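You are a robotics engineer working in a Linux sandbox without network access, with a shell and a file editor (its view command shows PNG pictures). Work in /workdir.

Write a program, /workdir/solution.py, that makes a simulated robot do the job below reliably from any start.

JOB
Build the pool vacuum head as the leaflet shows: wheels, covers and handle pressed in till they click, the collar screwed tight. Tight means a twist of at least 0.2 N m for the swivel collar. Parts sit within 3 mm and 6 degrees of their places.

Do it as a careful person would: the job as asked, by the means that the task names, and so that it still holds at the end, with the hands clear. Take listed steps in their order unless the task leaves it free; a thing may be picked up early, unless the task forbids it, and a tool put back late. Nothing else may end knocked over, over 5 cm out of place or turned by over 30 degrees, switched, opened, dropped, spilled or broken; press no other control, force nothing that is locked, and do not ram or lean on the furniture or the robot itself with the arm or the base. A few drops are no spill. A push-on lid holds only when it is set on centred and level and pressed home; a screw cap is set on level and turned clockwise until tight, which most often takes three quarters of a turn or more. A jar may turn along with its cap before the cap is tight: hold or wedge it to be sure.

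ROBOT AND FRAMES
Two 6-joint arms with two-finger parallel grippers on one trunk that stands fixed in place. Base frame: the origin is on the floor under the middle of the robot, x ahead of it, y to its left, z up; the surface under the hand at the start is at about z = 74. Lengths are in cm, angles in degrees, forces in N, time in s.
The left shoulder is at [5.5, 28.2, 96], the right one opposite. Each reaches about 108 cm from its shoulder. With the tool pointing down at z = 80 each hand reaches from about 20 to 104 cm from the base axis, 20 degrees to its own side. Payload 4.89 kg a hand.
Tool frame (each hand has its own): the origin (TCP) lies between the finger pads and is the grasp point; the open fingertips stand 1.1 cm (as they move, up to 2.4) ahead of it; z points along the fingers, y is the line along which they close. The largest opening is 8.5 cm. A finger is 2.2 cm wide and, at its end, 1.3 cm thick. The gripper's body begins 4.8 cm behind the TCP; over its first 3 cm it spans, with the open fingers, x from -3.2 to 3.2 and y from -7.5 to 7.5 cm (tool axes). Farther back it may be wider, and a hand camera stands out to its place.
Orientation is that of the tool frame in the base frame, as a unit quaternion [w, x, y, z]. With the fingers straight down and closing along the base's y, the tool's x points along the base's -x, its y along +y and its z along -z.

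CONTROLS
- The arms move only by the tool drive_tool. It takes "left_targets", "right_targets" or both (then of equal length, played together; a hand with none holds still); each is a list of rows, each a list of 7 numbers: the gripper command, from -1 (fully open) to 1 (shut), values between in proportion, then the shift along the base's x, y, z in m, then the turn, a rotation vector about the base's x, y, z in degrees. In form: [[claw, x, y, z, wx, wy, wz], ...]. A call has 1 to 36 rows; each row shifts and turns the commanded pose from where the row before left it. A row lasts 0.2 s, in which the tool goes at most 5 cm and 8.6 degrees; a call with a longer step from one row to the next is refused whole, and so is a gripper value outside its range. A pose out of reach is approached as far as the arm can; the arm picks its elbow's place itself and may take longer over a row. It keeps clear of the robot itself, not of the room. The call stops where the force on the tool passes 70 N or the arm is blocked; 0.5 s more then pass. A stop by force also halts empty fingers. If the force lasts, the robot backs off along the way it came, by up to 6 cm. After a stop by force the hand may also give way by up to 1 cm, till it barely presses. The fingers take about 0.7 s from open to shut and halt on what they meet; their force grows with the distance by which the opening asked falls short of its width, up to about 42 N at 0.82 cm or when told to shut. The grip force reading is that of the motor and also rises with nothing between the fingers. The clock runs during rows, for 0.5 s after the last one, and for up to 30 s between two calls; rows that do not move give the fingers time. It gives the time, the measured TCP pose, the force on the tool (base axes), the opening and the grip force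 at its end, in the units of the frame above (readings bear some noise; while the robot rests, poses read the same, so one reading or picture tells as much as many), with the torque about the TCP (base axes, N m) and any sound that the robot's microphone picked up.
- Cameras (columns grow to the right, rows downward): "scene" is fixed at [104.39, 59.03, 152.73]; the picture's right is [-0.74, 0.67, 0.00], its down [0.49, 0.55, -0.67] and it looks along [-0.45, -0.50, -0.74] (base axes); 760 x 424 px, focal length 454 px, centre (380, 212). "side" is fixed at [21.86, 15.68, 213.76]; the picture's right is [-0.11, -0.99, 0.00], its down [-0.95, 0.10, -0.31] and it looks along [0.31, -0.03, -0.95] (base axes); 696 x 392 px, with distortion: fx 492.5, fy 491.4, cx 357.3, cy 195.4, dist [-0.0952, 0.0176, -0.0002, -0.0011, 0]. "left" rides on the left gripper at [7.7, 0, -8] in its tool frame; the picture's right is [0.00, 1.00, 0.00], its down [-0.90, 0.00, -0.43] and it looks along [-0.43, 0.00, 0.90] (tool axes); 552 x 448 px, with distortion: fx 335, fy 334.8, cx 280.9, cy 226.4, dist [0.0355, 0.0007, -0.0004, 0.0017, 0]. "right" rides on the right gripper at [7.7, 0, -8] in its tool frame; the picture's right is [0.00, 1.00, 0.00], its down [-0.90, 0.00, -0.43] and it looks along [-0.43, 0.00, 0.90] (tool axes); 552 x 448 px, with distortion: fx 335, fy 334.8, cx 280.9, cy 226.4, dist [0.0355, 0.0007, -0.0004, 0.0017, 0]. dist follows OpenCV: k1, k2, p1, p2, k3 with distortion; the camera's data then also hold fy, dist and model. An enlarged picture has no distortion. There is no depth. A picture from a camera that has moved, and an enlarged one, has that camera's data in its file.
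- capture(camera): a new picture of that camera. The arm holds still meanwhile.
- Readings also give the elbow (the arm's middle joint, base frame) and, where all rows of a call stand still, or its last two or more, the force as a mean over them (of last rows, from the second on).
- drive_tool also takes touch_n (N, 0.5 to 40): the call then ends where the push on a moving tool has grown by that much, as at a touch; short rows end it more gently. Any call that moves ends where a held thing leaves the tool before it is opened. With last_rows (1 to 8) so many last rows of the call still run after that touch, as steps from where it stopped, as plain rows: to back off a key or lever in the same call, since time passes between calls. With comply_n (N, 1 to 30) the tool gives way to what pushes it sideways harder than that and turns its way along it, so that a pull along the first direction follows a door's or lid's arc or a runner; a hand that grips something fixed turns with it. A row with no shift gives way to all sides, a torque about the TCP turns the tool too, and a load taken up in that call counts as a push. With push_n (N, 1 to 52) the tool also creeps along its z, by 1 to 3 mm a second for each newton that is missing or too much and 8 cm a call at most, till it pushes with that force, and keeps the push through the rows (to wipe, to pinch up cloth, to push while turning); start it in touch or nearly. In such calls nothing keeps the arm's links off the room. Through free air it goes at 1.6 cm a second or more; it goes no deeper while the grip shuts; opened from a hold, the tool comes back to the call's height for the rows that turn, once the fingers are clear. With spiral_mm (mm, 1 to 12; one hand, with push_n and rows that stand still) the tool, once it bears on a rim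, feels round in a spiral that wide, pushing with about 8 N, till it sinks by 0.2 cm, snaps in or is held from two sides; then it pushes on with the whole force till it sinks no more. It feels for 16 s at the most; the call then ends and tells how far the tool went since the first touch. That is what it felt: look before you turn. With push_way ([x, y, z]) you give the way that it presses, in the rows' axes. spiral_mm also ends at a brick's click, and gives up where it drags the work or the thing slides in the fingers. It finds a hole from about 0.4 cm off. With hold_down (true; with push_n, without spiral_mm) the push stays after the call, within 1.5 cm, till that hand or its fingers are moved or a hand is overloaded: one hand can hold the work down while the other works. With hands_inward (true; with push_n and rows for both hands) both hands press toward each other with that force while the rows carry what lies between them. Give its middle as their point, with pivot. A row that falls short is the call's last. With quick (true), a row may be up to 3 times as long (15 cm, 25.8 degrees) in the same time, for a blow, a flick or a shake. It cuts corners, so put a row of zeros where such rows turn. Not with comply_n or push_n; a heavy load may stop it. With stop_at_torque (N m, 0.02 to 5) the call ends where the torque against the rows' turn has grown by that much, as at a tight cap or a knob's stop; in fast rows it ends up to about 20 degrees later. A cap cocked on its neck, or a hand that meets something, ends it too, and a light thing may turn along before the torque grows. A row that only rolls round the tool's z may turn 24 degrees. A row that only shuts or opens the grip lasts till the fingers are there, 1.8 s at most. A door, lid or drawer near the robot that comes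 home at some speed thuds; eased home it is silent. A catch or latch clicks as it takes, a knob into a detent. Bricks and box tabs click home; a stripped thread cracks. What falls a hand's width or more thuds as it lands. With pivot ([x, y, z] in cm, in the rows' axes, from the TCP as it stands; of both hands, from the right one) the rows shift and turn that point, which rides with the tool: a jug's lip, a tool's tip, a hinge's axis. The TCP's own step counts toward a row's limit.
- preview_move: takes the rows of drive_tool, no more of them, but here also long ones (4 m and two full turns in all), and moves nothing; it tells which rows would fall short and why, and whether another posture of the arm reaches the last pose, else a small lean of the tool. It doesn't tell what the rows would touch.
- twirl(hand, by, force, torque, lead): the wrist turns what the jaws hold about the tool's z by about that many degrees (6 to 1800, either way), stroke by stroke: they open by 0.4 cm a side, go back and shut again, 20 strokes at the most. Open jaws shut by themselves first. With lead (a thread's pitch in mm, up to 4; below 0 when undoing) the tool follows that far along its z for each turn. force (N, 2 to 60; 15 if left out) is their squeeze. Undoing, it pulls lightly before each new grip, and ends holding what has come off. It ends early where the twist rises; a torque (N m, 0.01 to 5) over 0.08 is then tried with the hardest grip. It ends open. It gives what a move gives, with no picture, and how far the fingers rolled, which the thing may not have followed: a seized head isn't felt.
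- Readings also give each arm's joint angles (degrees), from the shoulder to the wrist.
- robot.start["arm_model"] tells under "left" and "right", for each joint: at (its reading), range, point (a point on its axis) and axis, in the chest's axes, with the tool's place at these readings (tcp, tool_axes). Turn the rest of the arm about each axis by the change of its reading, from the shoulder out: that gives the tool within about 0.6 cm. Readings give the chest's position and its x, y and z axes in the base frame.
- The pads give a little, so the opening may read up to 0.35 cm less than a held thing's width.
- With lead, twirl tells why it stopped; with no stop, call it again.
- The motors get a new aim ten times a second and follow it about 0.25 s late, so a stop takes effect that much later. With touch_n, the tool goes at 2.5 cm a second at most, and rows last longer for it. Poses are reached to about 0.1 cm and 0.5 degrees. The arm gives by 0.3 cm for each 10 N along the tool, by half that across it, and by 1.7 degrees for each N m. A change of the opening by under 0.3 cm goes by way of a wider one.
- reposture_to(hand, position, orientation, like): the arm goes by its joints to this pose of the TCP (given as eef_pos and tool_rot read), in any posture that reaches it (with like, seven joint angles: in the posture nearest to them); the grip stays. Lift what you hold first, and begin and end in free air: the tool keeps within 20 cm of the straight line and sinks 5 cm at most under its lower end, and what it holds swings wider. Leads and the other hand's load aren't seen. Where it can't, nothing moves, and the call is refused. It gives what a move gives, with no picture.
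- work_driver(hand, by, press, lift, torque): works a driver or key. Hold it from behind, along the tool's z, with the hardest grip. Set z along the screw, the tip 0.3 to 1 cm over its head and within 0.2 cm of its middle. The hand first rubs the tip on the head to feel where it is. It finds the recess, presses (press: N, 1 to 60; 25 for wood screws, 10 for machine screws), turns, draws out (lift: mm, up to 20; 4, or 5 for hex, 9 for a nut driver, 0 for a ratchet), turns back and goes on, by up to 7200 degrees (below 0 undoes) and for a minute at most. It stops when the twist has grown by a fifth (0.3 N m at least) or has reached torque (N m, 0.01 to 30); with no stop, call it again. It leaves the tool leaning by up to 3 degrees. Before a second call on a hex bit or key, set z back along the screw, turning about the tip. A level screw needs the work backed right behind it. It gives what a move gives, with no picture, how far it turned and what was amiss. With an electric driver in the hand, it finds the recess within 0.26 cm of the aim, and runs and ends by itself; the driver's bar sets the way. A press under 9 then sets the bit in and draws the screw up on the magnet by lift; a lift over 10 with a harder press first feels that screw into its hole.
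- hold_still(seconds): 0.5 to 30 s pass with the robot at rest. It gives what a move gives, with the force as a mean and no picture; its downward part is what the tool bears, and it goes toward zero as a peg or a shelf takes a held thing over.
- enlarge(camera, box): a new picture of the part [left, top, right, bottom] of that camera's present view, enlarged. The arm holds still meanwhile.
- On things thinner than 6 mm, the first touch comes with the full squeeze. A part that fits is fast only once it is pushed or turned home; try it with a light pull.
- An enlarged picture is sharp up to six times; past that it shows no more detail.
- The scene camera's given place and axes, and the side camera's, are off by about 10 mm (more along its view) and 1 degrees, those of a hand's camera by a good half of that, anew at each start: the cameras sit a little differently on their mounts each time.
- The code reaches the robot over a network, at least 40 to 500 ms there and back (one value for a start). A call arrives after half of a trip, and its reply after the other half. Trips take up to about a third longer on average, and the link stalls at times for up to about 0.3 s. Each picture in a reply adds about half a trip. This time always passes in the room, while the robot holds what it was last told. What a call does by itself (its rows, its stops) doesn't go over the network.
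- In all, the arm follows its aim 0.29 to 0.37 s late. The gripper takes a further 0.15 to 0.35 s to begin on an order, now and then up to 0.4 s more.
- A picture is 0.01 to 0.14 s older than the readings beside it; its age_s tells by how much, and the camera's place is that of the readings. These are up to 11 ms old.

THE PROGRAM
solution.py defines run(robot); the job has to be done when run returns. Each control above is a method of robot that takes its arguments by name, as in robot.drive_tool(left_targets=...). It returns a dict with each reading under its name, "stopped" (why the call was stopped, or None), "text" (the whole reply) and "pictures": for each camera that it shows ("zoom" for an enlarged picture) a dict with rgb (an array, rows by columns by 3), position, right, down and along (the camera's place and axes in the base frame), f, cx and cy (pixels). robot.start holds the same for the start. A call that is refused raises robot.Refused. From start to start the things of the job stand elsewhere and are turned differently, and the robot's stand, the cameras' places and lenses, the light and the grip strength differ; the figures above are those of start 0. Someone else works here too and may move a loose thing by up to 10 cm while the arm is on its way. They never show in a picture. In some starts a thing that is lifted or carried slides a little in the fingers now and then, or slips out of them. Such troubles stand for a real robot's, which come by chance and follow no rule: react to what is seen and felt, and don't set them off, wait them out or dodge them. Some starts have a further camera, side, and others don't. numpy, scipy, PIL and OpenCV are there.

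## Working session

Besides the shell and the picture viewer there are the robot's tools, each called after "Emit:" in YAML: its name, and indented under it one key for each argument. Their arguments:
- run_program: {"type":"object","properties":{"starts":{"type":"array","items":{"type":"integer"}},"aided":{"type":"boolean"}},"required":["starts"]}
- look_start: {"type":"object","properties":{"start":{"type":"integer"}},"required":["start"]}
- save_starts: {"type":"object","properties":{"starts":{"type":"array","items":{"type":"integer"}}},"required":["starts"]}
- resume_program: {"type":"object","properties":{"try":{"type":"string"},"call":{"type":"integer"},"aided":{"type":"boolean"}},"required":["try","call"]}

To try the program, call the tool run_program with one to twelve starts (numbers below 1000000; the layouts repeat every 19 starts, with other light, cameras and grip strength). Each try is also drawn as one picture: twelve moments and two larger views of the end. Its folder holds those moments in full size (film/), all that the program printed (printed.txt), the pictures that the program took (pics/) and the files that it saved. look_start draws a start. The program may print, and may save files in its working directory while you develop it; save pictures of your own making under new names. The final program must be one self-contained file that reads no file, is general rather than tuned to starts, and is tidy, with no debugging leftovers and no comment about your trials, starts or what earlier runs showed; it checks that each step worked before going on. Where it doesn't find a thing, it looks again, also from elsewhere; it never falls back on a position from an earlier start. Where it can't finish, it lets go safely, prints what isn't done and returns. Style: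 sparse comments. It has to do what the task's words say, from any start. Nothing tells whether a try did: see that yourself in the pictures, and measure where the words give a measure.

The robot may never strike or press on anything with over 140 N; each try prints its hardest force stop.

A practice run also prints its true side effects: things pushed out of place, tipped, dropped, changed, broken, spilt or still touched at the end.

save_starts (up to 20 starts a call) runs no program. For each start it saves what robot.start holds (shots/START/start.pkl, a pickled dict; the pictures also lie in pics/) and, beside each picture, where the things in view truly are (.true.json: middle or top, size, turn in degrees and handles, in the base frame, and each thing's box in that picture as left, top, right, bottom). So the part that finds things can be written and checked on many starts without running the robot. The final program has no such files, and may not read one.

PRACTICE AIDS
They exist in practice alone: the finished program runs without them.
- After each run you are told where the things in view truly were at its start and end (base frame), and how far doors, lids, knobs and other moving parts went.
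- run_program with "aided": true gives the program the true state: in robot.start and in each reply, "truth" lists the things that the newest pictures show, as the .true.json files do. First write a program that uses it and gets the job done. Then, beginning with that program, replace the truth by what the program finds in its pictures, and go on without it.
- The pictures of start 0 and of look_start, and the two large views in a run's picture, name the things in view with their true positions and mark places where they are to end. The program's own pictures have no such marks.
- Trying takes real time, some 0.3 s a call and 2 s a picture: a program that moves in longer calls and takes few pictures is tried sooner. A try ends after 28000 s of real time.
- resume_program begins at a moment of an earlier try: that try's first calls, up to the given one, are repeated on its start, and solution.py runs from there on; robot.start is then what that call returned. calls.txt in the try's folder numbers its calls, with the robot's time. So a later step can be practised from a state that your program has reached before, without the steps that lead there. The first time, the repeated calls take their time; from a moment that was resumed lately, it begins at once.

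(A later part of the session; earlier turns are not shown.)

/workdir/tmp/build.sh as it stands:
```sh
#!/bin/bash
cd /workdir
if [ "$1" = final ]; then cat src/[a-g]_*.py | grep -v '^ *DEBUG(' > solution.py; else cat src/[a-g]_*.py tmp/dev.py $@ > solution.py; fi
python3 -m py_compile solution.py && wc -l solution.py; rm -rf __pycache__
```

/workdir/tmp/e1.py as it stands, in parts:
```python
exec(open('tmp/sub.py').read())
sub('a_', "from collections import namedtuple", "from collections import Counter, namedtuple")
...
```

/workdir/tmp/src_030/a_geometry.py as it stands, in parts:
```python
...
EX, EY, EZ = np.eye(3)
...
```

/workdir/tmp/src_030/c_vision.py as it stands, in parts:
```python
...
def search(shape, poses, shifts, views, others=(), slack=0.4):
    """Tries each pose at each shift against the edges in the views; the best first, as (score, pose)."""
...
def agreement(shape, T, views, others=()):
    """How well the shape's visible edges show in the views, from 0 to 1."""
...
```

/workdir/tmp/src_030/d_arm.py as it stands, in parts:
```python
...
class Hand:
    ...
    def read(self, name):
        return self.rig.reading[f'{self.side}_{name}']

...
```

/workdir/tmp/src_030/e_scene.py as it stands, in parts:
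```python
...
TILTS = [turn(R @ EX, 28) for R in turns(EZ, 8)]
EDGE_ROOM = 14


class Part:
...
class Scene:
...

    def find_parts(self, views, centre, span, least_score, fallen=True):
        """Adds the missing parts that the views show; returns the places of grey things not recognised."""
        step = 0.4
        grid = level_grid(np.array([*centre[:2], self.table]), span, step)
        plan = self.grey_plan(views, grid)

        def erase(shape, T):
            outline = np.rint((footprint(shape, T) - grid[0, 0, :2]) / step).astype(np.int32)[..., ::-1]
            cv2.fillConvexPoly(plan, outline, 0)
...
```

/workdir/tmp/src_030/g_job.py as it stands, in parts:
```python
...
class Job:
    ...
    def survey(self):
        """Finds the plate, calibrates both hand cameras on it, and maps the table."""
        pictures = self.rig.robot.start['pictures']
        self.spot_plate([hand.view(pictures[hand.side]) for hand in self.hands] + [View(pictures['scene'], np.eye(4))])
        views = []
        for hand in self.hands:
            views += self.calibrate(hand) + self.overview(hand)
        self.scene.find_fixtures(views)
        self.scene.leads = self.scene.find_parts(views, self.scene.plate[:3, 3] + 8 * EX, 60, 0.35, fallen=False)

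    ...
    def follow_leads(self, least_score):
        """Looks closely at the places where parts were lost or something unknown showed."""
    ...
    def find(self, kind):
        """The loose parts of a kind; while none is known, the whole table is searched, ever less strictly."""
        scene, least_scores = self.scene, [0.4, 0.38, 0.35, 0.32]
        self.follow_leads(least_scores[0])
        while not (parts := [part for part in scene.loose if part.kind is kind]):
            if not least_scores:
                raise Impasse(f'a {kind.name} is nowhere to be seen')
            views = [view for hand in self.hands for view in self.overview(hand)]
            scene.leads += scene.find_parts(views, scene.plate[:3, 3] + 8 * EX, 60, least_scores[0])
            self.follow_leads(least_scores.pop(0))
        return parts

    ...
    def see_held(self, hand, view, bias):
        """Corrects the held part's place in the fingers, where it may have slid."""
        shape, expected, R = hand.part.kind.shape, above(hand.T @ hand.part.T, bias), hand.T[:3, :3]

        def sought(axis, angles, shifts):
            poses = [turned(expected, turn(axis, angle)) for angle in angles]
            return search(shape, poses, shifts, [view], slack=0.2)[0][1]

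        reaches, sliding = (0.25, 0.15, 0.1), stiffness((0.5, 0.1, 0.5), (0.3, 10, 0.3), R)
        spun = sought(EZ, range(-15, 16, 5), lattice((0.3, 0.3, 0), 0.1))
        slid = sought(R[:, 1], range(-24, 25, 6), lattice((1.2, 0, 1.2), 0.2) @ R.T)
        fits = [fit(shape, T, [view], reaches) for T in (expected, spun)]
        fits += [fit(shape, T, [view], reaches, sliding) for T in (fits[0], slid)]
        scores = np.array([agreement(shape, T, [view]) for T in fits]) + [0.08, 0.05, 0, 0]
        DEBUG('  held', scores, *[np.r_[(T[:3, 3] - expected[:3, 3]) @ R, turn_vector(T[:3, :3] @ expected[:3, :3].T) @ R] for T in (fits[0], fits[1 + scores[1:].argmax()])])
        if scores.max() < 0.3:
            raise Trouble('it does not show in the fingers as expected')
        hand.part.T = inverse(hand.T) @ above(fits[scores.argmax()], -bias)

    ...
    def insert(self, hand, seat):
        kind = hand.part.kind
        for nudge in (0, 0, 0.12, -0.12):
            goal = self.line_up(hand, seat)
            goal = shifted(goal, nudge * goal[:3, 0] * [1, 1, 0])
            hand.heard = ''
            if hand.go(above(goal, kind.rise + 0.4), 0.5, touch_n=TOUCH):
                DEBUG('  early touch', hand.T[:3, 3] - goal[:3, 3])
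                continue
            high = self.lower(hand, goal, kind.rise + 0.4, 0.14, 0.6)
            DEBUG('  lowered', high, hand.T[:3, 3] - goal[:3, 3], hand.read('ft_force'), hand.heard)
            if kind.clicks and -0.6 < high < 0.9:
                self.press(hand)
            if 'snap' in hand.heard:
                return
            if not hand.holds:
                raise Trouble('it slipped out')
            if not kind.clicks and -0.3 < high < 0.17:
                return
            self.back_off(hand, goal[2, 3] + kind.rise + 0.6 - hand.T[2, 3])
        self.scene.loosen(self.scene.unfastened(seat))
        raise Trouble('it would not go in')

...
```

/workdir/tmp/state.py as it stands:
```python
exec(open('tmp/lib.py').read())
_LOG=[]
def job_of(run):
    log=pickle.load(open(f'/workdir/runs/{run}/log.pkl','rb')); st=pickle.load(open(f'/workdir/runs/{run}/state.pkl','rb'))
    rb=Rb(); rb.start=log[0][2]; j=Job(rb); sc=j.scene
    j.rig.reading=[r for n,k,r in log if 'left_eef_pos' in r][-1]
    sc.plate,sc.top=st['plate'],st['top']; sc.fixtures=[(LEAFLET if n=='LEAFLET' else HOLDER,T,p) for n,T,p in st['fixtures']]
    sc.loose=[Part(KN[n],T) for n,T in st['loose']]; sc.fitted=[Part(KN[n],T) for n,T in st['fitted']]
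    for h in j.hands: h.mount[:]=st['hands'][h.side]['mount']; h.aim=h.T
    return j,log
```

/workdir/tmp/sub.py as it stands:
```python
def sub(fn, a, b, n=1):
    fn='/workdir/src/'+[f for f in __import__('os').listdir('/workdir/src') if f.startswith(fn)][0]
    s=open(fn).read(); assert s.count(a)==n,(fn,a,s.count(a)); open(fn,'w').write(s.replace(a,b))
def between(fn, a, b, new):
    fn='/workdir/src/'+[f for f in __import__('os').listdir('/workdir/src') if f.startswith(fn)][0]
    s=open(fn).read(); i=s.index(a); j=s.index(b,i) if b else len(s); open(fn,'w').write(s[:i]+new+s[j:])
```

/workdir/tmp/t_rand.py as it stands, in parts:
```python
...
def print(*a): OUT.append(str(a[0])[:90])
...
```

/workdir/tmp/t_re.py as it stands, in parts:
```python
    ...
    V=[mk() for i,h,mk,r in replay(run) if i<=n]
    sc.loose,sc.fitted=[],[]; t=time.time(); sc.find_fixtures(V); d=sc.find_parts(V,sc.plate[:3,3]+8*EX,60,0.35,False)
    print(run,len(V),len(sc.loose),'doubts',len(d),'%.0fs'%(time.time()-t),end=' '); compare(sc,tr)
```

```bash
cd /workdir && echo == 2057; awk '/^weight/{p=1} /^cover/{p=0} p' runs/031_start2057/debug.txt | cut -c1-175; echo == 2054;  grep -n -B7 -A12 "does not reach" runs/031_start2054/debug.txt | cut -c1-175; echo == 2051; grep -n -B3 -A5 "met something" runs/031_start2051/debug.txt | cut -c1-175
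```

```text
== 2057
weight right [ 60.15 -57.95  74.87] cost 5.71 lean 0.0 t 182.8 call 87
  refine [0.59 0.59] [ 0.04 -0.06] -0.59
  gap 4.0 [-0.01 -0.1   0.05]
  plate 0.64 [-0.05  0.02 -0.01] -0.3
  held [0.74 0.71 0.72 0.72] [ 0.02 -0.06  0.   -0.    0.    0.09] [-0.01 -0.05  0.04  0.02  2.11  0.06]
  lowered 0.02 [0.05 0.   0.02] [-0.9, 0.6, 0.1] 
  plate 0.64 [-0.02  0.01 -0.  ] 0.09
  seated weight [0.68 0.68] [0.05 0.33] [0.02 4.31]
weight right [ 55.68 -24.71  74.87] cost 8.29 lean 0.0 t 209.6 call 99
  refine [0.62 0.62] [0.01 0.1 ] -0.39
  gap 4.02 [ 0.04 -0.03 -0.01]
  plate 0.63 [ 0.01 -0.   -0.  ] 0.02
  held [0.68 0.65 0.6  0.74] [-0.01 -0.06 -0.    0.   -0.    1.63] [-0.34  0.03  0.31  0.01  0.28 -0.01]
  lowered 0.28 [0.02 0.01 0.28] [0.3, -0.1, 0.8] 
  plate 0.61 [0.03 0.   0.01] 0.01
  held [0.81 0.78 0.72 0.72] [-0.03 -0.   -0.   -0.    0.   -0.11] [-0.03 -0.   -0.   -0.    0.   -0.11]
  lowered 0.31 [0.05 0.01 0.31] [0.5, -0.4, 0.3] 
  plate 0.59 [-0.03  0.01 -0.01] -0.02
  held [0.72 0.69 0.62 0.65] [ 0.03 -0.01 -0.   -0.   -0.   -0.03] [ 0.03 -0.01 -0.   -0.   -0.   -0.04]
  lowered 0.3 [ 0.07 -0.01  0.3 ] [0.0, -0.6, 0.0] 
  plate 0.61 [ 0.02 -0.01  0.  ] 0.01
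  held [0.8  0.77 0.71 0.73] [-0.01 -0.   -0.    0.   -0.    0.12] [-0.01 -0.   -0.    0.   -0.    0.12]
  lowered -0.3 [ 0.    0.03 -0.3 ] [0.8, 0.9, 0.9] 
!! fitting the weight: it would not go in call 124
  held [0.74 0.71 0.72 0.71] [ 0.05 -0.02 -0.   -0.    0.   -0.15] [ 0.07 -0.02 -0.03  0.01  2.28 -0.16]
weight right [ 67.47 -13.46  76.27] cost 5.8 lean 0.0 t 268.4 call 131
  refine [0.69 0.69] [-0.17  0.07] 0.43
  gap 4.04 [0.04 0.   0.07]
  plate 0.64 [-0.11  0.02 -0.  ] 0.2
  held [0.69 0.72 0.65 0.74] [-0.03 -0.09 -0.    0.   -0.   -0.98] [-0.4   0.01  0.33  0.01  1.05 -0.01]
  lowered 0.32 [0.03 0.02 0.32] [0.0, 0.1, 0.2] 
  plate 0.64 [-0.01  0.02 -0.  ] 0.07
  held [0.68 0.55 0.61 0.65] [ 0.    0.02 -0.   -0.   -0.   -0.17] [ 0.5  -0.   -0.51  0.   -1.78 -0.  ]
  lowered 0.32 [0.01 0.03 0.32] [-0.6, -0.8, 0.0] 
  plate 0.64 [-0.   -0.01  0.  ] -0.01
  held [0.7  0.59 0.68 0.67] [ 0.01 -0.01 -0.   -0.   -0.   -0.03] [ 0.33  0.05 -0.32  0.01  2.   -0.04]
  lowered 0.31 [-0.01  0.02  0.31] [0.7, -0.3, 0.6] 
  plate 0.64 [-0. -0. -0.] 0.03
  held [0.73 0.7  0.65 0.66] [-0.04 -0.    0.    0.   -0.    0.26] [-0.04 -0.    0.    0.   -0.    0.26]
  lowered 0.3 [-0.01  0.03  0.3 ] [0.2, -0.6, 0.1] 
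!! fitting the weight: it would not go in call 156
  held [0.68 0.65 0.68 0.69] [ 0.03 -0.02 -0.   -0.01 -0.   -0.86] [ 0.17  0.02 -0.24  0.01 -1.95 -0.01]
weight right [ 81.21 -42.72  74.87] cost 5.35 lean 0.0 t 326.9 call 163
  refine [0.75 0.75] [-0.02 -0.08] -0.28
  gap 4.0 [-0.01  0.07 -0.04]
  plate 0.63 [ 0.01 -0.01 -0.01] 0.0
  held [0.74 0.71 0.71 0.71] [ 0.02 -0.06 -0.    0.   -0.    0.18] [ 0.02 -0.06 -0.    0.   -0.    0.18]
  lowered 0.0 [ 0.05 -0.03  0.  ] [-0.8, 0.3, 0.6] 
  plate 0.65 [-0.03  0.03 -0.  ] 0.05
  seated weight [0.64 0.64] [0.05 0.06] [0.08 3.18]
weight right [ 61.38 -44.99  74.87] cost 8.61 lean 0.0 t 350.5 call 175
  refine [0.56 0.56] [0.04 0.  ] 0.33
  gap 3.99 [ 0.02 -0.    0.06]
  plate 0.66 [ 0.01 -0.03 -0.  ] -0.15
  held [0.78 0.75 0.74 0.74] [ 0.02 -0.06  0.   -0.    0.    0.22] [ 0.02 -0.06  0.   -0.    0.    0.22]
  lowered -0.01 [ 0.   -0.03 -0.01] [0.4, -0.5, 0.0] 
  plate 0.64 [-0.    0.01  0.01] 0.04
  seated weight [0.64 0.77] [0.05 0.51] [0.05 3.92]
  seated weight [0.63 0.69] [0.04 0.24] [0.02 4.39]
weight right [81.33 -6.75 74.87] cost 4.9 lean 0.0 t 376.8 call 187
  refine [0.57 0.56] [-0.17  0.19] -0.41
  gap 3.96 [0.01 0.02 0.  ]
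  plate 0.67 [ 0.02 -0.03  0.  ] 0.08
  held [0.61 0.68 0.6  0.7 ] [ 0.02  0.02 -0.   -0.   -0.01 -1.67] [-0.29  0.    0.25  0.    1.07  0.  ]
  lowered 0.35 [-0.03 -0.    0.35] [0.0, 0.8, 0.2] 
  plate 0.65 [ 0.01  0.01 -0.02] -0.0
  held [0.79 0.76 0.7  0.71] [-0.02  0.05  0.   -0.    0.   -0.06] [-0.02  0.05  0.   -0.    0.   -0.06]
  lowered 0.34 [ 0.01 -0.    0.34] [0.8, -0.1, 1.2] 
  plate 0.65 [-0.01  0.02  0.  ] 0.01
  held [0.71 0.68 0.65 0.65] [ 0.02 -0.02 -0.    0.    0.    0.12] [ 0.02 -0.02 -0.    0.    0.    0.12]
  lowered 0.36 [0.05 0.03 0.36] [-0.5, 0.0, -0.2] 
  plate 0.66 [-0.   -0.03 -0.01] -0.04
  held [0.79 0.76 0.72 0.71] [-0.01 -0.02  0.    0.   -0.    0.04] [-0.01 -0.02  0.    0.   -0.    0.04]
  lowered -0.24 [ 0.01 -0.01 -0.24] [0.8, -0.2, -0.1] 
  plate 0.69 [-0.09  0.01 -0.  ] -0.17
  seated weight [0.66 0.66] [0.11 0.9 ] [0.11 4.61]
weight right [ 85.52 -27.13  74.87] cost 14.36 lean 0.0 t 424.9 call 214
  refine [0.74 0.74] [ 0.06 -0.  ] -0.31
  gap 4.0 [-0.02  0.04  0.03]
  plate 0.7 [ 0.01 -0.   -0.  ] -0.11
  held [0.76 0.73 0.75 0.75] [ 0.01 -0.07  0.    0.   -0.   -0.35] [-0.09 -0.04  0.15  0.01  1.4  -0.35]
  lowered 0.02 [0.08 0.01 0.02] [0.4, -0.4, 1.7] 
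  plate 0.7 [-0.02 -0.01  0.01] 0.08
  seated weight [0.68 0.73] [0.09 1.  ] [0.09 8.28]
  seated weight [0.67 0.68] [0.07 0.32] [0.07 0.67]
== 2054
53-  seated weight [0.75 0.74] [0.   0.36] [0.05 3.48]
54-weight right [ 87.17 -46.89  74.86] cost 11.73 lean 0.0 t 229.8 call 98
55-  refine [0.63 0.63] [ 0.02 -0.09] -0.19
56-  gap 4.01 [-0.02 -0.04  0.02]
57-  plate 0.73 [-0.04  0.07  0.04] -0.12
58-  held [0.63 0.6  0.66 0.63] [ 0.02 -0.07 -0.    0.   -0.    0.53] [ 0.41 -0.07 -0.43  0.03  1.58  0.5 ]
59-  lowered 1.02 [-0.1   0.14  1.02] [-0.2, -0.2, 0.1] 
60:!! fitting the weight: this grasp does not reach the seat call 109
61-  held [0.54 0.55 0.61 0.63] [-0.11 -0.08  0.   -0.03 -0.01 -1.05] [-0.49  0.02  0.46  0.02 -1.89 -0.03]
62-weight right [ 70.19 -23.52  74.86] cost 9.36 lean 0.0 t 281.7 call 116
63-  refine [0.64 0.64] [-0.01 -0.04] -0.12
64-  gap 3.99 [-0.1   0.1  -0.01]
65-!! fitting the weight: the right hand did not get through: stopped in row 11 (right hand): the held thing left the tool; the commanded pose is now the measured one call 122
66-seed [ 73.88 -23.69] 3 [(0.73, 'weight'), (0.73, 'weight'), (0.2, 'weight'), (0.02, 'weight')]
67-weight right [ 83.   -42.12  74.86] cost 9.5 lean 0.0 t 311.2 call 130
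68-  refine [0.52 0.51] [0.04 0.02] 1.46
69-  gap 4.0 [-0.15  0.01  0.01]
70-  plate 0.71 [0.01 0.   0.02] -0.02
71-  held [0.64 0.65 0.69 0.69] [ 0.15 -0.    0.   -0.    0.    0.41] [-0.07  0.01  0.34  0.    3.26 -0.  ]
72-  lowered -0.09 [-0.14 -0.05 -0.09] [0.6, 0.8, 0.4] 
== 2051
97-  seated weight [0.65 0.67] [0.05 0.76] [0.09 5.2 ]
98-cover right [ 92.7  -26.26  75.12] cost 2.57 lean 0.0 t 431.8 call 190
99-  refine [0.69 0.69] [0.11 0.07] 0.05
100:!! fitting the cover: the fingers met something on the way down call 194
101-seed [ 91.57 -21.41] 3 [(0.74, 'cover'), (0.74, 'cover'), (0.47, 'cover'), (0.26, 'cover')]
102-cover right [ 91.6  -21.28  75.12] cost 2.64 lean 0.0 t 449.5 call 201
103-  refine [0.81 0.81] [0.06 0.05] 0.14
104-  gap 5.54 [-0.05 -0.01 -0.04]
105-  plate 0.88 [-0.04  0.02  0.05] -0.12
```

```bash
cd /workdir && cat > tmp/slid.py <<'EOF'
import sys,glob,re,numpy as np
def nums(s): return [float(x) for x in re.findall(r'-?inf|-?\d+\.?\d*(?:e-?\d+)?',s)]
tot=0
for pat in sys.argv[1:]:
  for f in sorted(glob.glob(f'/workdir/runs/{pat}*/debug.txt')):
    run=f.split('/')[-2]; kind='-'; L=open(f).read().split('\n')
    for i,l in enumerate(L):
        w=l.split()
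        if not w: continue
        if w[0] in('wheel','weight','cover','swivel','collar','handle') and not l.startswith(' '): kind=w[0]; lean=l.split('lean')[1].split()[0]
        if w[0]=='relay': kind='R'+w[1]; lean='?'
        if w[0]=='held':
            n=nums(l); tot+=1
            if len(n)==16 and np.argmax(n[:4])>=2:
                nx=next((x for x in L[i+1:i+5] if x.split()[:1] in (['lowered'],['!!'],['early'])),'')
                print(run[:3],run[-4:],kind,lean,n[:4],'d',n[10:13],'r',n[14],'|',' '.join(nx.split()[:2]),'snap' if 'snap' in nx else '')
print(tot)
EOF
python3 tmp/slid.py 017 018 020 025 030 031
```

```text
018 1011 swivel 0.0 [0.45, 0.57, 0.44, 0.7] d [0.02, -0.07, -0.5] r -0.3 | lowered 0.15 
018 2001 Rweight ? [0.74, 0.71, 0.74, 0.75] d [-0.09, -0.07, 0.15] r -2.12 |  
018 2001 weight 0.0 [0.67, 0.64, 0.71, 0.42] d [-0.0, -0.1, 0.05] r -3.06 | lowered -0.0 
018 2002 weight 0.0 [0.64, 0.64, 0.69, 0.7] d [-0.2, -0.02, 0.13] r -2.55 | lowered -0.08 
018 2002 weight 0.0 [0.69, 0.66, 0.73, 0.73] d [-0.27, 0.0, 0.33] r 1.92 | lowered 0.34 
018 2002 weight 0.0 [0.7, 0.67, 0.72, 0.73] d [-0.12, -0.02, 0.2] r 1.82 | lowered -0.15 
018 2002 weight 0.0 [0.72, 0.68, 0.73, 0.72] d [-0.06, -0.11, 0.09] r -2.19 | lowered -0.07 
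018 2002 cover 0.0 [0.74, 0.71, 0.78, 0.78] d [-0.04, -0.09, 0.09] r 2.21 | lowered -0.02 snap
018 2002 cover 0.0 [0.68, 0.65, 0.68, 0.71] d [0.01, -0.05, 0.05] r 1.74 | lowered -0.04 snap
018 2002 collar 20.0 [0.63, 0.6, 0.64, 0.64] d [-0.0, -0.06, 0.03] r 1.59 | lowered -0.03 
018 2005 wheel 0.0 [0.3, 0.34, 0.26, 0.72] d [0.07, 0.03, 0.82] r 0.59 | lowered -0.08 snap
018 2005 collar 10.0 [0.63, 0.61, 0.68, 0.68] d [0.05, 0.07, 0.04] r 1.62 | lowered -0.06 
018 2007 weight 0.0 [0.68, 0.66, 0.68, 0.7] d [-0.09, -0.02, 0.03] r -2.62 | lowered 0.02 
018 2007 weight 0.0 [0.67, 0.64, 0.71, 0.71] d [-0.04, -0.02, -0.01] r -2.95 | lowered 0.06 
018 2008 wheel 0.0 [0.38, 0.62, 0.33, 0.72] d [-0.01, -0.01, 0.47] r 0.52 | lowered -0.01 snap
018 2008 cover 0.0 [0.68, 0.65, 0.6, 0.78] d [-0.05, 0.02, 0.61] r 0.88 | lowered 0.0 snap
018 2008 collar 0.0 [0.23, 0.23, 0.27, 0.62] d [-0.12, -0.01, -1.07] r -2.21 | lowered 0.1 
018 2009 weight 0.0 [0.7, 0.71, 0.7, 0.73] d [-0.17, 0.01, 0.12] r -2.8 | lowered 0.46 
018 2009 cover 0.0 [0.78, 0.75, 0.81, 0.8] d [0.01, -0.01, -0.09] r 1.81 | lowered 0.11 snap
018 2010 handle 0.0 [0.63, 0.61, 0.63, 0.64] d [0.05, 0.14, -0.2] r -0.36 | lowered 0.64 
020 2011 Rhandle ? [0.61, 0.59, 0.65, 0.64] d [0.05, -0.06, -0.23] r 0.13 |  
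020 2012 weight 0.0 [0.65, 0.62, 0.68, 0.65] d [-0.13, 0.07, 0.11] r -2.34 | lowered -0.09 
020 2013 Rwheel ? [0.47, 0.46, 0.38, 0.53] d [-0.03, 0.05, 0.63] r 6.0 |  
020 2013 wheel 0.0 [0.39, 0.63, 0.33, 0.65] d [0.0, -0.04, 0.33] r 0.51 | lowered 0.04 snap
020 2013 weight 0.0 [0.71, 0.68, 0.7, 0.72] d [-0.07, -0.02, 0.06] r -2.73 | lowered -0.03 
020 2013 weight 0.0 [0.67, 0.65, 0.68, 0.66] d [0.16, 0.06, -0.19] r -0.9 | lowered 0.2 
020 2013 weight 0.0 [0.69, 0.66, 0.69, 0.71] d [-0.08, -0.02, 0.07] r -3.21 | lowered -0.02 
020 2013 cover 0.0 [0.57, 0.54, 0.77, 0.78] d [-0.03, 0.04, 0.42] r 0.57 | lowered 0.22 
020 2014 weight 0.0 [0.7, 0.67, 0.72, 0.5] d [-0.07, -0.04, 0.06] r -2.66 | lowered -0.01 
020 2014 handle 0.0 [0.63, 0.62, 0.61, 0.64] d [0.04, 0.02, -0.11] r -0.18 | lowered 0.09 snap
020 2017 weight 0.0 [0.7, 0.67, 0.71, 0.72] d [-0.11, -0.01, 0.06] r -2.66 | lowered -0.01 
020 2017 weight 0.0 [0.69, 0.66, 0.71, 0.47] d [-0.1, 0.02, 0.07] r -2.82 | lowered 0.58 
020 2017 handle 0.0 [0.65, 0.62, 0.66, 0.68] d [0.19, -0.0, -0.21] r -0.07 | lowered 0.18 snap
020 2018 cover 10.0 [0.74, 0.71, 0.8, 0.79] d [0.02, 0.0, -0.1] r 1.52 | lowered 0.08 snap
020 2020 Rwheel ? [0.62, 0.59, 0.63, 0.64] d [-0.0, 0.01, 0.02] r 2.19 |  
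020 2020 weight 0.0 [0.69, 0.66, 0.71, 0.7] d [-0.09, -0.01, 0.15] r -1.59 | lowered 0.0 
020 2021 cover 0.0 [0.78, 0.75, 0.8, 0.8] d [0.03, 0.03, -0.04] r 2.0 | lowered 0.5 
020 2021 collar 20.0 [0.59, 0.56, 0.63, 0.62] d [-0.08, 0.03, 0.13] r 1.12 | lowered -0.13 
025 2022 wheel 0.0 [0.61, 0.63, 0.66, 0.67] d [-0.02, -0.08, -0.15] r 0.64 | lowered 0.17 snap
025 2023 handle 0.0 [0.66, 0.63, 0.63, 0.69] d [0.17, -0.08, -0.31] r -0.16 | lowered 0.43 
025 2024 cover 10.0 [0.39, 0.41, 0.48, 0.8] d [0.05, 0.02, 0.49] r -0.87 | lowered -0.15 snap
025 2025 weight 0.0 [0.72, 0.69, 0.73, 0.72] d [-0.05, -0.03, 0.02] r -2.47 | lowered -0.0 
025 2026 weight 0.0 [0.69, 0.69, 0.71, 0.41] d [-0.07, -0.11, 0.03] r -2.56 | lowered 0.02 
025 2026 swivel 20.0 [0.72, 0.69, 0.79, 0.79] d [-0.06, -0.04, -0.16] r 0.87 | lowered -0.02 
025 2027 wheel 0.0 [0.3, 0.52, 0.23, 0.73] d [-0.02, -0.02, 0.68] r 0.75 | lowered -0.03 snap
025 2029 weight 0.0 [0.68, 0.65, 0.69, 0.69] d [-0.24, -0.03, 0.31] r 0.69 | lowered -0.05 
025 2029 weight 0.0 [0.67, 0.64, 0.69, 0.7] d [-0.12, -0.02, 0.12] r -2.82 | lowered -0.08 
025 2030 weight 0.0 [0.7, 0.67, 0.63, 0.71] d [-0.13, -0.01, 0.07] r -2.97 | lowered 0.49 
025 2030 collar 10.0 [0.62, 0.59, 0.64, 0.64] d [0.02, -0.0, 0.05] r 1.88 | lowered -0.06 
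025 2031 wheel 0.0 [0.72, 0.7, 0.74, 0.75] d [0.0, 0.08, 0.29] r 0.54 | lowered -0.05 snap
025 2031 cover 0.0 [0.45, 0.46, 0.76, 0.84] d [-0.07, -0.0, 0.6] r -0.56 | lowered -0.06 snap
025 2032 weight 0.0 [0.68, 0.65, 0.69, 0.7] d [-0.12, -0.01, 0.07] r -3.03 | lowered -0.03 
025 2032 weight 0.0 [0.7, 0.67, 0.71, 0.53] d [0.03, 0.02, 0.01] r -2.8 | lowered 0.04 
025 2032 Rhandle ? [0.54, 0.51, 0.51, 0.56] d [0.07, 0.06, -0.23] r 0.06 |  
025 2033 weight 0.0 [0.71, 0.67, 0.7, 0.72] d [-0.23, -0.05, 0.22] r 3.79 | lowered -0.14 
030 2034 weight 0.0 [0.7, 0.67, 0.72, 0.6] d [-0.16, -0.19, -0.02] r -2.72 | lowered 0.05 
030 2034 weight 0.0 [0.66, 0.63, 0.69, 0.55] d [-0.06, -0.0, 0.08] r -2.4 | lowered -0.03 
030 2034 cover 0.0 [0.73, 0.71, 0.77, 0.77] d [-0.0, -0.01, -0.04] r 2.84 | lowered 0.2 
030 2035 weight 0.0 [0.68, 0.7, 0.71, 0.71] d [-0.2, -0.02, 0.08] r -2.64 | lowered -0.07 
030 2035 weight 0.0 [0.67, 0.64, 0.67, 0.68] d [0.09, -0.01, 0.11] r -2.73 | lowered -0.07 
030 2036 wheel 24.0 [0.38, 0.65, 0.44, 0.75] d [0.06, 0.04, 0.43] r 0.63 | lowered 0.04 snap
030 2036 Rhandle ? [0.51, 0.51, 0.53, 0.52] d [0.12, -0.1, -0.13] r 0.65 |  
030 2036 handle 0.0 [0.7, 0.67, 0.72, 0.72] d [0.08, 0.01, -0.16] r 0.28 | lowered 0.14 snap
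030 2038 weight 0.0 [0.7, 0.67, 0.71, 0.71] d [-0.08, 0.04, 0.06] r -2.65 | lowered -0.02 
030 2039 wheel 0.0 [0.3, 0.53, 0.22, 0.76] d [0.09, 0.09, 0.6] r 0.34 | lowered 0.01 snap
030 2039 cover 0.0 [0.5, 0.5, 0.66, 0.82] d [-0.01, 0.03, 0.29] r -0.89 | lowered 0.35 
030 2040 collar 20.0 [0.7, 0.66, 0.71, 0.7] d [-0.05, 0.08, 0.01] r 1.56 | lowered -0.03 
030 2041 weight 0.0 [0.64, 0.61, 0.65, 0.45] d [-0.08, -0.01, 0.08] r -2.11 | lowered -0.05 
030 2041 cover 0.0 [0.25, 0.61, 0.47, 0.79] d [-0.04, 0.04, 1.05] r -0.52 | lowered -0.04 snap
030 2042 weight 0.0 [0.69, 0.65, 0.71, 0.52] d [-0.06, -0.02, 0.02] r -2.96 | lowered 0.05 
030 2042 weight 0.0 [0.71, 0.68, 0.71, 0.72] d [-0.03, -0.02, 0.01] r -2.65 | lowered 0.01 
030 2044 weight 0.0 [0.7, 0.71, 0.72, 0.65] d [-0.04, 0.17, 0.1] r -2.5 | lowered -0.09 
030 2044 handle 0.0 [0.69, 0.69, 0.67, 0.7] d [0.02, 0.05, -0.14] r -0.44 | lowered 0.15 snap
031 2046 cover 0.0 [0.42, 0.5, 0.36, 0.71] d [-0.02, -0.03, 0.56] r 4.92 | lowered 0.6 
031 2048 wheel 0.0 [0.38, 0.54, 0.44, 0.76] d [-0.04, 0.04, 0.57] r 1.22 | lowered -0.04 snap
031 2048 wheel 57.6 [0.45, 0.38, 0.38, 0.46] d [-0.02, 0.06, 0.37] r -7.92 | lowered 0.04 snap
031 2048 wheel 57.6 [0.7, 0.68, 0.71, 0.59] d [-0.17, 0.04, 0.18] r 2.68 | lowered 0.04 snap
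031 2048 weight 0.0 [0.67, 0.67, 0.72, 0.47] d [-0.16, -0.06, 0.26] r 2.08 | lowered -0.01 
031 2049 weight 0.0 [0.64, 0.61, 0.69, 0.54] d [-0.29, -0.03, 0.37] r 1.47 | lowered 0.46 
031 2049 weight 0.0 [0.68, 0.67, 0.71, 0.73] d [-0.24, -0.02, 0.23] r 1.6 | lowered 0.17 
031 2049 collar 10.0 [0.6, 0.57, 0.62, 0.62] d [-0.08, -0.03, 0.08] r 1.67 | lowered 2.46 
031 2050 weight 0.0 [0.72, 0.69, 0.7, 0.73] d [-0.1, -0.0, 0.12] r -2.53 | lowered -0.08 
031 2050 cover 0.0 [0.64, 0.61, 0.76, 0.71] d [-0.03, -0.01, 0.07] r 1.86 | lowered 0.22 
031 2050 cover 0.0 [0.42, 0.37, 0.78, 0.79] d [-0.04, -0.0, 0.45] r 0.02 | lowered -0.04 snap
031 2051 Rwheel ? [0.53, 0.5, 0.45, 0.63] d [0.17, 0.05, 0.16] r -0.83 | !! fitting 
031 2051 cover 10.0 [0.29, 0.37, 0.21, 0.83] d [0.14, 0.0, 0.68] r -1.24 | lowered 0.01 snap
031 2051 swivel 20.0 [0.55, 0.48, 0.73, 0.74] d [0.21, 0.03, -0.43] r 0.07 | lowered 0.05 
031 2051 collar 20.0 [0.66, 0.63, 0.67, 0.67] d [-0.07, -0.0, -0.0] r 1.85 | lowered 0.04 
031 2054 weight 0.0 [0.69, 0.66, 0.7, 0.62] d [-0.14, -0.12, 0.05] r -2.88 | lowered -0.03 
031 2054 weight 0.0 [0.63, 0.6, 0.66, 0.63] d [0.41, -0.07, -0.43] r 1.58 | lowered 1.02 
031 2054 weight 0.0 [0.54, 0.55, 0.61, 0.63] d [-0.49, 0.02, 0.46] r -1.89 | !! fitting 
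031 2054 weight 0.0 [0.64, 0.65, 0.69, 0.69] d [-0.07, 0.01, 0.34] r 3.26 | lowered -0.09 
031 2054 cover 0.0 [0.48, 0.53, 0.77, 0.81] d [-0.04, -0.01, 0.39] r -0.21 | lowered 0.02 snap
031 2054 cover 0.0 [0.59, 0.56, 0.8, 0.8] d [-0.09, -0.04, 0.37] r 0.6 | lowered 0.01 snap
031 2055 Rwheel ? [0.74, 0.75, 0.78, 0.56] d [-0.04, -0.16, -0.13] r -0.22 |  
031 2055 weight 0.0 [0.66, 0.62, 0.67, 0.71] d [0.02, -0.01, 0.17] r -4.18 | lowered 0.04 
031 2055 cover 0.0 [0.72, 0.69, 0.76, 0.76] d [0.04, -0.0, -0.05] r 2.88 | lowered 0.17 
031 2055 swivel 20.0 [0.77, 0.74, 0.78, 0.78] d [0.05, 0.0, -0.15] r 0.01 | lowered 0.43 
031 2056 Rwheel ? [0.17, 0.35, 0.13, 0.43] d [0.07, 0.02, 0.91] r -0.52 |  
031 2056 weight 0.0 [0.69, 0.67, 0.74, 0.73] d [-0.16, 0.02, 0.1] r -2.9 | lowered -0.07 
031 2056 cover 10.0 [0.79, 0.76, 0.8, 0.44] d [-0.03, 0.06, -0.08] r 1.37 | lowered 0.1 snap
031 2057 wheel 0.0 [0.64, 0.6, 0.66, 0.65] d [0.05, 0.05, -0.16] r 0.63 | lowered 0.12 snap
031 2057 weight 0.0 [0.68, 0.65, 0.6, 0.74] d [-0.34, 0.03, 0.31] r 0.28 | lowered 0.28 
031 2057 weight 0.0 [0.69, 0.72, 0.65, 0.74] d [-0.4, 0.01, 0.33] r 1.05 | lowered 0.32 
031 2057 weight 0.0 [0.68, 0.65, 0.68, 0.69] d [0.17, 0.02, -0.24] r -1.95 |  
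031 2057 weight 0.0 [0.61, 0.68, 0.6, 0.7] d [-0.29, 0.0, 0.25] r 1.07 | lowered 0.35 
031 2057 cover 0.0 [0.75, 0.72, 0.81, 0.81] d [-0.0, 0.03, -0.1] r 1.57 | lowered 0.1 snap
821
```

```bash
cd /workdir && cat > tmp/e.py <<'EOF'
exec(open('tmp/sub.py').read())
sub('g','''        scores = np.array([agreement(shape, T, [view]) for T in fits]) + [0.08, 0.05, 0, 0]
''','''        sideways = [abs((T - expected)[:3, 3] @ R[:, 0]) for T in fits[2:]]  # one view cannot tell this from depth
        scores = np.array([agreement(shape, T, [view]) for T in fits]) + np.r_[0.08, 0.05, -0.3 * np.array(sideways)]
''')
sub('g','''if not kind.clicks and -0.3 < high < 0.17:''','''if not kind.clicks and -0.45 < high < 0.17:''')
EOF
python3 tmp/e.py && tmp/build.sh && python3 tmp/stats.py 030 031 | grep -v "^refine shift\|^seated gain" | cut -c1-140
```

```text
1857 solution.py
collar z  24 min 1.15 (030_start2034) p10 1.15 med 1.25 p90 1.30 max 1.30 (031_start2052)
held collar 25 min 0.59 (031_start2055) p10 0.60 med 0.65 p90 0.68 max 0.71 (030_start2040)
held cover 48 min 0.71 (031_start2046) p10 0.78 med 0.83 p90 0.89 max 0.91 (031_start2057)
held handle 24 min 0.56 (031_start2047) p10 0.63 med 0.73 p90 0.80 max 0.81 (030_start2039)
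held relay 15 min 0.43 (031_start2056) p10 0.53 med 0.69 p90 0.85 max 0.90 (030_start2034)
held swivel 28 min 0.65 (030_start2034) p10 0.74 med 0.83 p90 0.87 max 0.89 (031_start2052)
held weight 118 min 0.63 (030_start2034) p10 0.68 med 0.73 p90 0.78 max 0.81 (031_start2057)
held wheel 99 min 0.46 (031_start2048) p10 0.69 med 0.76 p90 0.82 max 0.84 (030_start2045)
lowered collar 25 min -0.08 (031_start2049) p10 -0.05 med -0.02 p90 0.01 max 2.46 (031_start2049)
lowered cover 48 min -0.05 (030_start2043) p10 -0.02 med 0.02 p90 0.17 max 0.60 (031_start2046)
lowered handle 24 min -0.03 (031_start2050) p10 -0.01 med 0.02 p90 0.15 max 0.36 (030_start2041)
lowered swivel 28 min -0.09 (031_start2057) p10 -0.07 med -0.04 p90 0.23 max 0.43 (031_start2055)
lowered weight 115 min -0.30 (031_start2057) p10 -0.04 med 0.01 p90 0.32 max 1.02 (031_start2054)
lowered wheel 98 min -0.06 (030_start2036) p10 -0.03 med 0.01 p90 0.04 max 3.24 (031_start2048)
plate collar 49 min 0.59 (031_start2051) p10 0.65 med 0.72 p90 0.76 max 0.78 (031_start2047)
plate cover 96 min 0.59 (030_start2034) p10 0.67 med 0.75 p90 0.83 max 0.88 (031_start2051)
plate handle 48 min 0.54 (031_start2056) p10 0.60 med 0.66 p90 0.69 max 0.73 (030_start2040)
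plate swivel 52 min 0.51 (030_start2034) p10 0.61 med 0.71 p90 0.76 max 0.81 (031_start2047)
plate tighten 72 min 0.63 (030_start2034) p10 0.67 med 0.72 p90 0.75 max 0.76 (031_start2054)
plate weight 212 min 0.57 (031_start2056) p10 0.66 med 0.75 p90 0.81 max 0.86 (031_start2052)
plate wheel 195 min 0.46 (030_start2034) p10 0.57 med 0.66 p90 0.73 max 0.78 (031_start2048)
press cover 7 min 10.00 (030_start2034) p10 10.00 med 10.00 p90 20.00 max 20.00 (031_start2055)
press handle 1 min 10.00 (031_start2057) p10 10.00 med 10.00 p90 10.00 max 10.00 (031_start2057)
refine collar 25 min 0.53 (031_start2057) p10 0.55 med 0.58 p90 0.64 max 0.66 (030_start2043)
refine cover 50 min 0.66 (031_start2055) p10 0.69 med 0.81 p90 0.84 max 0.87 (030_start2036)
refine handle 24 min 0.54 (031_start2051) p10 0.66 med 0.72 p90 0.76 max 0.78 (030_start2038)
refine relay 16 min 0.07 (031_start2050) p10 0.40 med 0.66 p90 0.85 max 0.86 (030_start2034)
refine swivel 25 min 0.57 (031_start2054) p10 0.61 med 0.67 p90 0.73 max 0.78 (031_start2046)
refine weight 106 min 0.42 (031_start2053) p10 0.51 med 0.63 p90 0.71 max 0.75 (031_start2057)
refine wheel 108 min 0.13 (030_start2036) p10 0.52 med 0.59 p90 0.62 max 0.69 (031_start2048)
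seated collar 48 min 0.48 (031_start2051) p10 0.52 med 0.59 p90 0.66 max 0.68 (031_start2047)
seated swivel 24 min 0.60 (031_start2056) p10 0.68 med 0.76 p90 0.79 max 0.79 (031_start2055)
seated weight 145 min 0.43 (030_start2040) p10 0.56 med 0.65 p90 0.71 max 0.75 (031_start2054)
seated off collar 48 min 0.04 (031_start2051) p10 0.05 med 0.06 p90 0.07 max 0.10 (031_start2056)
seated off swivel 24 min 0.03 (031_start2053) p10 0.04 med 0.07 p90 0.07 max 0.08 (031_start2047)
seated off weight 145 min 0.00 (031_start2054) p10 0.03 med 0.05 p90 0.08 max 0.11 (031_start2057)
twirl  95 min 0.00 (030_start2034) p10 0.00 med 300.00 p90 300.00 max 300.00 (031_start2057)
```

```bash
cd /workdir && python3 - <<'EOF'
import glob,re,numpy as np
R=[];F=[];S=[];N=[]
for f in sorted(glob.glob('runs/0[123]*/debug.txt')):
    run=f.split('/')[1]
    if run[:3] not in('018','020','025','030','031'): continue
    L=open(f).read().split('\n')
    c=[l for l in L if l.startswith('calibrated')]
    sc=[[float(x) for x in re.findall(r'-?\d+\.?\d*',l.split('[')[-1])] for l in c]
    R.append((min(min(s) for s in sc),len(c),run))
    F+=[(float(l.split()[-1]),run) for l in L if l.startswith('fixture')]
    s=[]
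    for l in L:
        if l.startswith('seed'): 
            m=re.search(r"\[\((\d\.\d+), '(\w+)'",l); s.append((float(m[1]),m[2],run))
        elif l.split()[:1] in (['wheel'],['relay']): break
    S+=s[:13]; N.append(len(s))
print(sorted(R)[:8]); print(sorted(R,key=lambda r:-r[1])[:5]); print(sorted(F)[:5]); print(sorted(S)[:12]); print(sorted(N)[-5:])
EOF
grep -h "  plate" runs/030_start2034/debug.txt | awk '{printf "%s ", $2}'
```

```text
[(0.55, 2, '031_start2056'), (0.57, 2, '030_start2034'), (0.58, 2, '020_start2013'), (0.58, 2, '030_start2043'), (0.59, 2, '020_start2017'), (0.59, 2, '020_start2018'), (0.59, 2, '025_start2027'), (0.59, 2, '030_start2035')]
[(0.65, 2, '018_start1011'), (0.69, 2, '018_start1015'), (0.6, 2, '018_start2001'), (0.66, 2, '018_start2002'), (0.6, 2, '018_start2003')]
[(0.63, '020_start2012'), (0.67, '020_start2013'), (0.67, '025_start2031'), (0.68, '018_start2003'), (0.68, '018_start2008')]
[(0.08, 'wheel', '020_start2019'), (0.12, 'weight', '018_start2006'), (0.12, 'weight', '025_start2025'), (0.13, 'weight', '030_start2044'), (0.17, 'weight', '030_start2038'), (0.17, 'wheel', '025_start2031'), (0.18, 'wheel', '031_start2057'), (0.24, 'weight', '031_start2050'), (0.29, 'wheel', '030_start2045'), (0.33, 'handle', '025_start2022'), (0.36, 'wheel', '031_start2050'), (0.37, 'wheel', '031_start2054')]
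[14, 14, 14, 14, 25]
0.6 0.57 0.46 0.47 0.55 0.57 0.58 0.53 0.6 0.65 0.66 0.69 0.68 0.76 0.75 0.78 0.78 0.76 0.77 0.59 0.62 0.51 0.59 0.72 0.75 0.66 0.63 0.68 0.61 0.62 
```

```bash
cd /workdir && for r in 031_start2050 031_start2054; do echo == $r; grep -v "^  " runs/$r/debug.txt | sed -n '5,26p' | cut -c1-130; done; grep "^seed" runs/025_start2022/debug.txt | head -16 | cut -c1-120
```

```text
== 031_start2050
seed [ 75.7  -21.37] 4 [(0.63, 'cover'), (0.62, 'cover'), (0.19, 'weight'), (0.18, 'weight')]
seed [ 45.37 -32.37] 3 [(0.73, 'cover'), (0.63, 'cover'), (0.24, 'weight'), (0.22, 'weight')]
seed [ 64.22 -16.89] 4 [(0.59, 'collar'), (0.13, 'wheel'), (0.12, 'wheel'), (0.11, 'wheel')]
seed [75.79 -8.86] 4 [(0.54, 'swivel'), (0.22, 'wheel'), (0.2, 'wheel'), (0.2, 'wheel')]
seed [77.51  7.9 ] 4 [(0.5, 'wheel'), (0.5, 'wheel'), (0.36, 'wheel'), (0.32, 'wheel')]
seed [90.99 14.57] 3 [(0.36, 'wheel'), (0.31, 'wheel'), (0.24, 'weight'), (0.17, 'wheel')]
seed [78.57 14.07] 4 [(0.54, 'wheel'), (0.53, 'wheel'), (0.35, 'wheel'), (0.29, 'wheel')]
seed [46.93 30.02] 3 [(0.58, 'wheel'), (0.58, 'wheel'), (0.36, 'wheel'), (0.35, 'wheel')]
seed [73.07 -0.16] 4 [(0.56, 'handle'), (0.54, 'handle'), (0.25, 'weight'), (0.17, 'weight')]
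seed [64.35 -3.02] 4 [(0.24, 'weight'), (0.18, 'weight')]
seed [ 64.55 -24.42] 4 [(0.73, 'weight'), (0.73, 'weight')]
seed [ 72.36 -35.03] 4 [(0.7, 'weight'), (0.7, 'weight')]
seed [ 45.98 -22.78] 4 [(0.66, 'weight'), (0.66, 'weight')]
seed [ 47.53 -42.91] 2 [(0.66, 'weight'), (0.65, 'weight')]
wheel left [47.03 30.02 75.97] cost 9.53 lean 0.0 t 53.4 call 37
wheel left [79.   14.15 75.97] cost 8.79 lean 0.0 t 90.5 call 50
wheel left [77.89  8.06 75.97] cost 5.3 lean 0.0 t 118.7 call 62
relay wheel left [94.95 14.63 75.97] -0.35 call 74
!! fitting the wheel: it is not where it was call 77
seed [64.29 -2.92] 3 [(0.53, 'wheel'), (0.53, 'wheel'), (0.3, 'wheel'), (0.3, 'wheel')]
wheel right [64.42 -3.1  75.97] cost 10.31 lean 0.0 t 190.4 call 101
weight right [ 64.79 -24.79  74.87] cost 5.53 lean 0.0 t 215.7 call 113
== 031_start2054
seed [ 68.48 -34.19] 4 [(0.65, 'cover'), (0.65, 'cover'), (0.19, 'weight'), (0.16, 'weight')]
seed [ 79.77 -30.82] 4 [(0.74, 'cover'), (0.74, 'cover'), (0.19, 'weight'), (0.17, 'weight')]
seed [ 90.19 -33.56] 4 [(0.65, 'collar'), (0.19, 'wheel'), (0.19, 'wheel'), (0.15, 'wheel')]
seed [93.63  0.56] 4 [(0.54, 'swivel'), (0.19, 'wheel'), (0.18, 'wheel'), (0.18, 'wheel')]
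seed [95.11 12.19] 4 [(0.51, 'wheel'), (0.49, 'wheel'), (0.34, 'wheel'), (0.32, 'wheel')]
seed [79.72 36.95] 4 [(0.53, 'wheel'), (0.53, 'wheel'), (0.28, 'wheel'), (0.28, 'weight')]
seed [87.13 -6.46] 4 [(0.4, 'wheel'), (0.4, 'wheel'), (0.27, 'wheel'), (0.25, 'wheel')]
seed [ 86.67 -46.47] 4 [(0.71, 'weight'), (0.71, 'weight'), (0.36, 'wheel'), (0.27, 'wheel')]
seed [ 62.26 -25.08] 4 [(0.71, 'weight'), (0.71, 'weight'), (0.18, 'wheel'), (0.18, 'wheel')]
seed [72.13 32.59] 2 [(0.61, 'handle'), (0.59, 'handle'), (0.21, 'wheel'), (0.2, 'weight')]
seed [ 70.1  -23.24] 4 [(0.68, 'weight'), (0.68, 'weight'), (0.22, 'wheel'), (0.22, 'wheel')]
seed [ 70.45 -42.32] 2 [(0.66, 'weight'), (0.65, 'weight'), (0.24, 'wheel'), (0.23, 'wheel')]
seed [60.75 22.13] 3 [(0.37, 'wheel'), (0.35, 'wheel'), (0.22, 'wheel'), (0.19, 'wheel')]
wheel right [60.05 21.84 75.97] cost 6.11 lean 0.0 t 71.8 call 37
wheel right [87.3  -6.45 75.96] cost 4.41 lean 0.0 t 110.4 call 49
wheel left [79.9  37.   75.96] cost 9.42 lean 0.0 t 137.8 call 61
wheel left [95.54 12.42 75.96] cost 14.68 lean 24.0 t 173.0 call 74
weight left [ 62.28 -25.43  74.86] cost 6.27 lean 0.0 t 202.2 call 86
weight right [ 87.17 -46.89  74.86] cost 11.73 lean 0.0 t 229.8 call 98
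!! fitting the weight: this grasp does not reach the seat call 109
weight right [ 70.19 -23.52  74.86] cost 9.36 lean 0.0 t 281.7 call 116
!! fitting the weight: the right hand did not get through: stopped in row 11 (right hand): the held thing left the tool; the comma
seed [ 92.27 -17.55] 4 [(0.74, 'cover'), (0.74, 'cover'), (0.16, 'weight'), (0.14, 'wheel')]
seed [ 62.78 -44.5 ] 2 [(0.63, 'cover'), (0.63, 'cover'), (0.15, 'weight'), (0.12, 'wheel')]
seed [ 75.02 -28.05] 4 [(0.73, 'collar'), (0.18, 'swivel'), (0.15, 'wheel'), (0.11, 'wheel')]
seed [90.83 -0.53] 4 [(0.45, 'swivel'), (0.2, 'wheel'), (0.18, 'wheel'), (0.18, 'wheel')]
seed [ 57.27 -22.07] 4 [(0.65, 'weight'), (0.59, 'weight'), (0.33, 'wheel'), (0.26, 'wheel')]
seed [88.57 18.07] 4 [(0.48, 'wheel'), (0.48, 'wheel'), (0.23, 'weight'), (0.2, 'wheel')]
seed [67.57 40.14] 2 [(0.53, 'wheel'), (0.52, 'wheel'), (0.34, 'wheel'), (0.32, 'wheel')]
seed [58.49 18.72] 4 [(0.44, 'wheel'), (0.43, 'wheel'), (0.26, 'wheel'), (0.25, 'wheel')]
seed [95.23  8.31] 4 [(0.33, 'handle'), (0.33, 'handle'), (0.14, 'wheel'), (0.12, 'weight')]
seed [ 57.8  -25.19] 4 [(0.62, 'weight'), (0.62, 'weight'), (0.17, 'wheel'), (0.17, 'wheel')]
seed [ 81.22 -14.75] 4 [(0.68, 'weight'), (0.68, 'weight'), (0.32, 'wheel'), (0.31, 'wheel')]
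seed [ 89.56 -26.14] 4 [(0.65, 'weight'), (0.65, 'weight'), (0.24, 'wheel'), (0.22, 'wheel')]
seed [58.44 28.79] 2 [(0.44, 'wheel'), (0.43, 'wheel'), (0.27, 'wheel'), (0.26, 'wheel')]
seed [63.61  5.19] 4 [(0.03, 'handle'), (0.02, 'handle')]
seed [ 88.01 -16.41] 4 [(0.08, 'handle'), (0.07, 'handle')]
seed [94.24  0.2 ] 4 [(0.05, 'handle'), (0.05, 'handle')]
```

```bash
cd /workdir && cat > tmp/e.py <<'EOF'
exec(open('tmp/sub.py').read())
sub('e','''    def find_parts(self, views, centre, span, least_score, fallen=True):''','''    def find_parts(self, views, centre, span, least_score=SURE, fallen=True):''')
sub('e','''EDGE_ROOM = 14
''','''EDGE_ROOM = 14
SURE = 0.41
''')
sub('g','''8 * EX, 60, 0.35, fallen=False)''','''8 * EX, 60, fallen=False)''')
sub('g','''[0.4, 0.38, 0.35, 0.32]''','''[SURE, 0.38, 0.35, 0.32]''')
sub('g','''        self.follow_leads(least_scores[0])
        while''','''        self.follow_leads(SURE)
        while''')
EOF
python3 tmp/e.py && tmp/build.sh && sed -i 's/60,0.35,False)/60,fallen=False)/' tmp/t_re.py && cat tmp/t_re.py && (python3 tmp/t_re.py 031_start2050 031_start2054 030_start2034 2>&1 | cut -c1-200 | tail)
```

```text
1858 solution.py
exec(open('tmp/state.py').read())
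_D=DEBUG
for run in sys.argv[1:]:
    DEBUG=lambda *a:0
    j,log=job_of(run); sc=j.scene; s=int(run.split('start')[1]); n=[i for i,(n,k,r) in enumerate(log) if n=='capture'][15]
    tr=truth(s); P=[t for t in tr if 'plate' in t['name']][0]
    sc.plate=pose([*P['centre'][:2],sc.plate[2,3]],turn(EZ,P['yaw']))
    V=[mk() for i,h,mk,r in replay(run) if i<=n]
    sc.loose,sc.fitted=[],[]; t=time.time(); sc.find_fixtures(V); d=sc.find_parts(V,sc.plate[:3,3]+8*EX,60,fallen=False)
    print(run,len(V),len(sc.loose),'doubts',len(d),'%.0fs'%(time.time()-t),end=' '); compare(sc,tr)
031_start2050 16 13 doubts 1 12s weight:0.06/0 weight:0.12/0 weight:0.13/-0 weight:0.12/0 swivel:0.17/0 wheel:0.08/-1 wheel:0.12/-2 wheel:0.06/-1 wheel:0.11/-0 cover:0.07/-0 cover:0.04/-1 collar:0.08/
031_start2054 16 11 doubts 3 13s weight:0.11/-1 weight:0.05/0 weight:0.05/0 weight:0.04/1 swivel:0.23/0 wheel:0.11/-0 wheel:16.50/-74 BAD(handle [12.1 10.6  3.9] tilt 0 true 0) wheel:9.62/87 BAD(swive
030_start2034 16 13 doubts 0 10s weight:0.10/-0 weight:0.07/0 weight:0.04/1 weight:0.07/0 swivel:0.06/0 wheel:0.09/-1 wheel:0.10/0 wheel:0.04/2 wheel:0.04/-0 cover:0.14/0 cover:0.10/0 collar:0.09/0 ha
```

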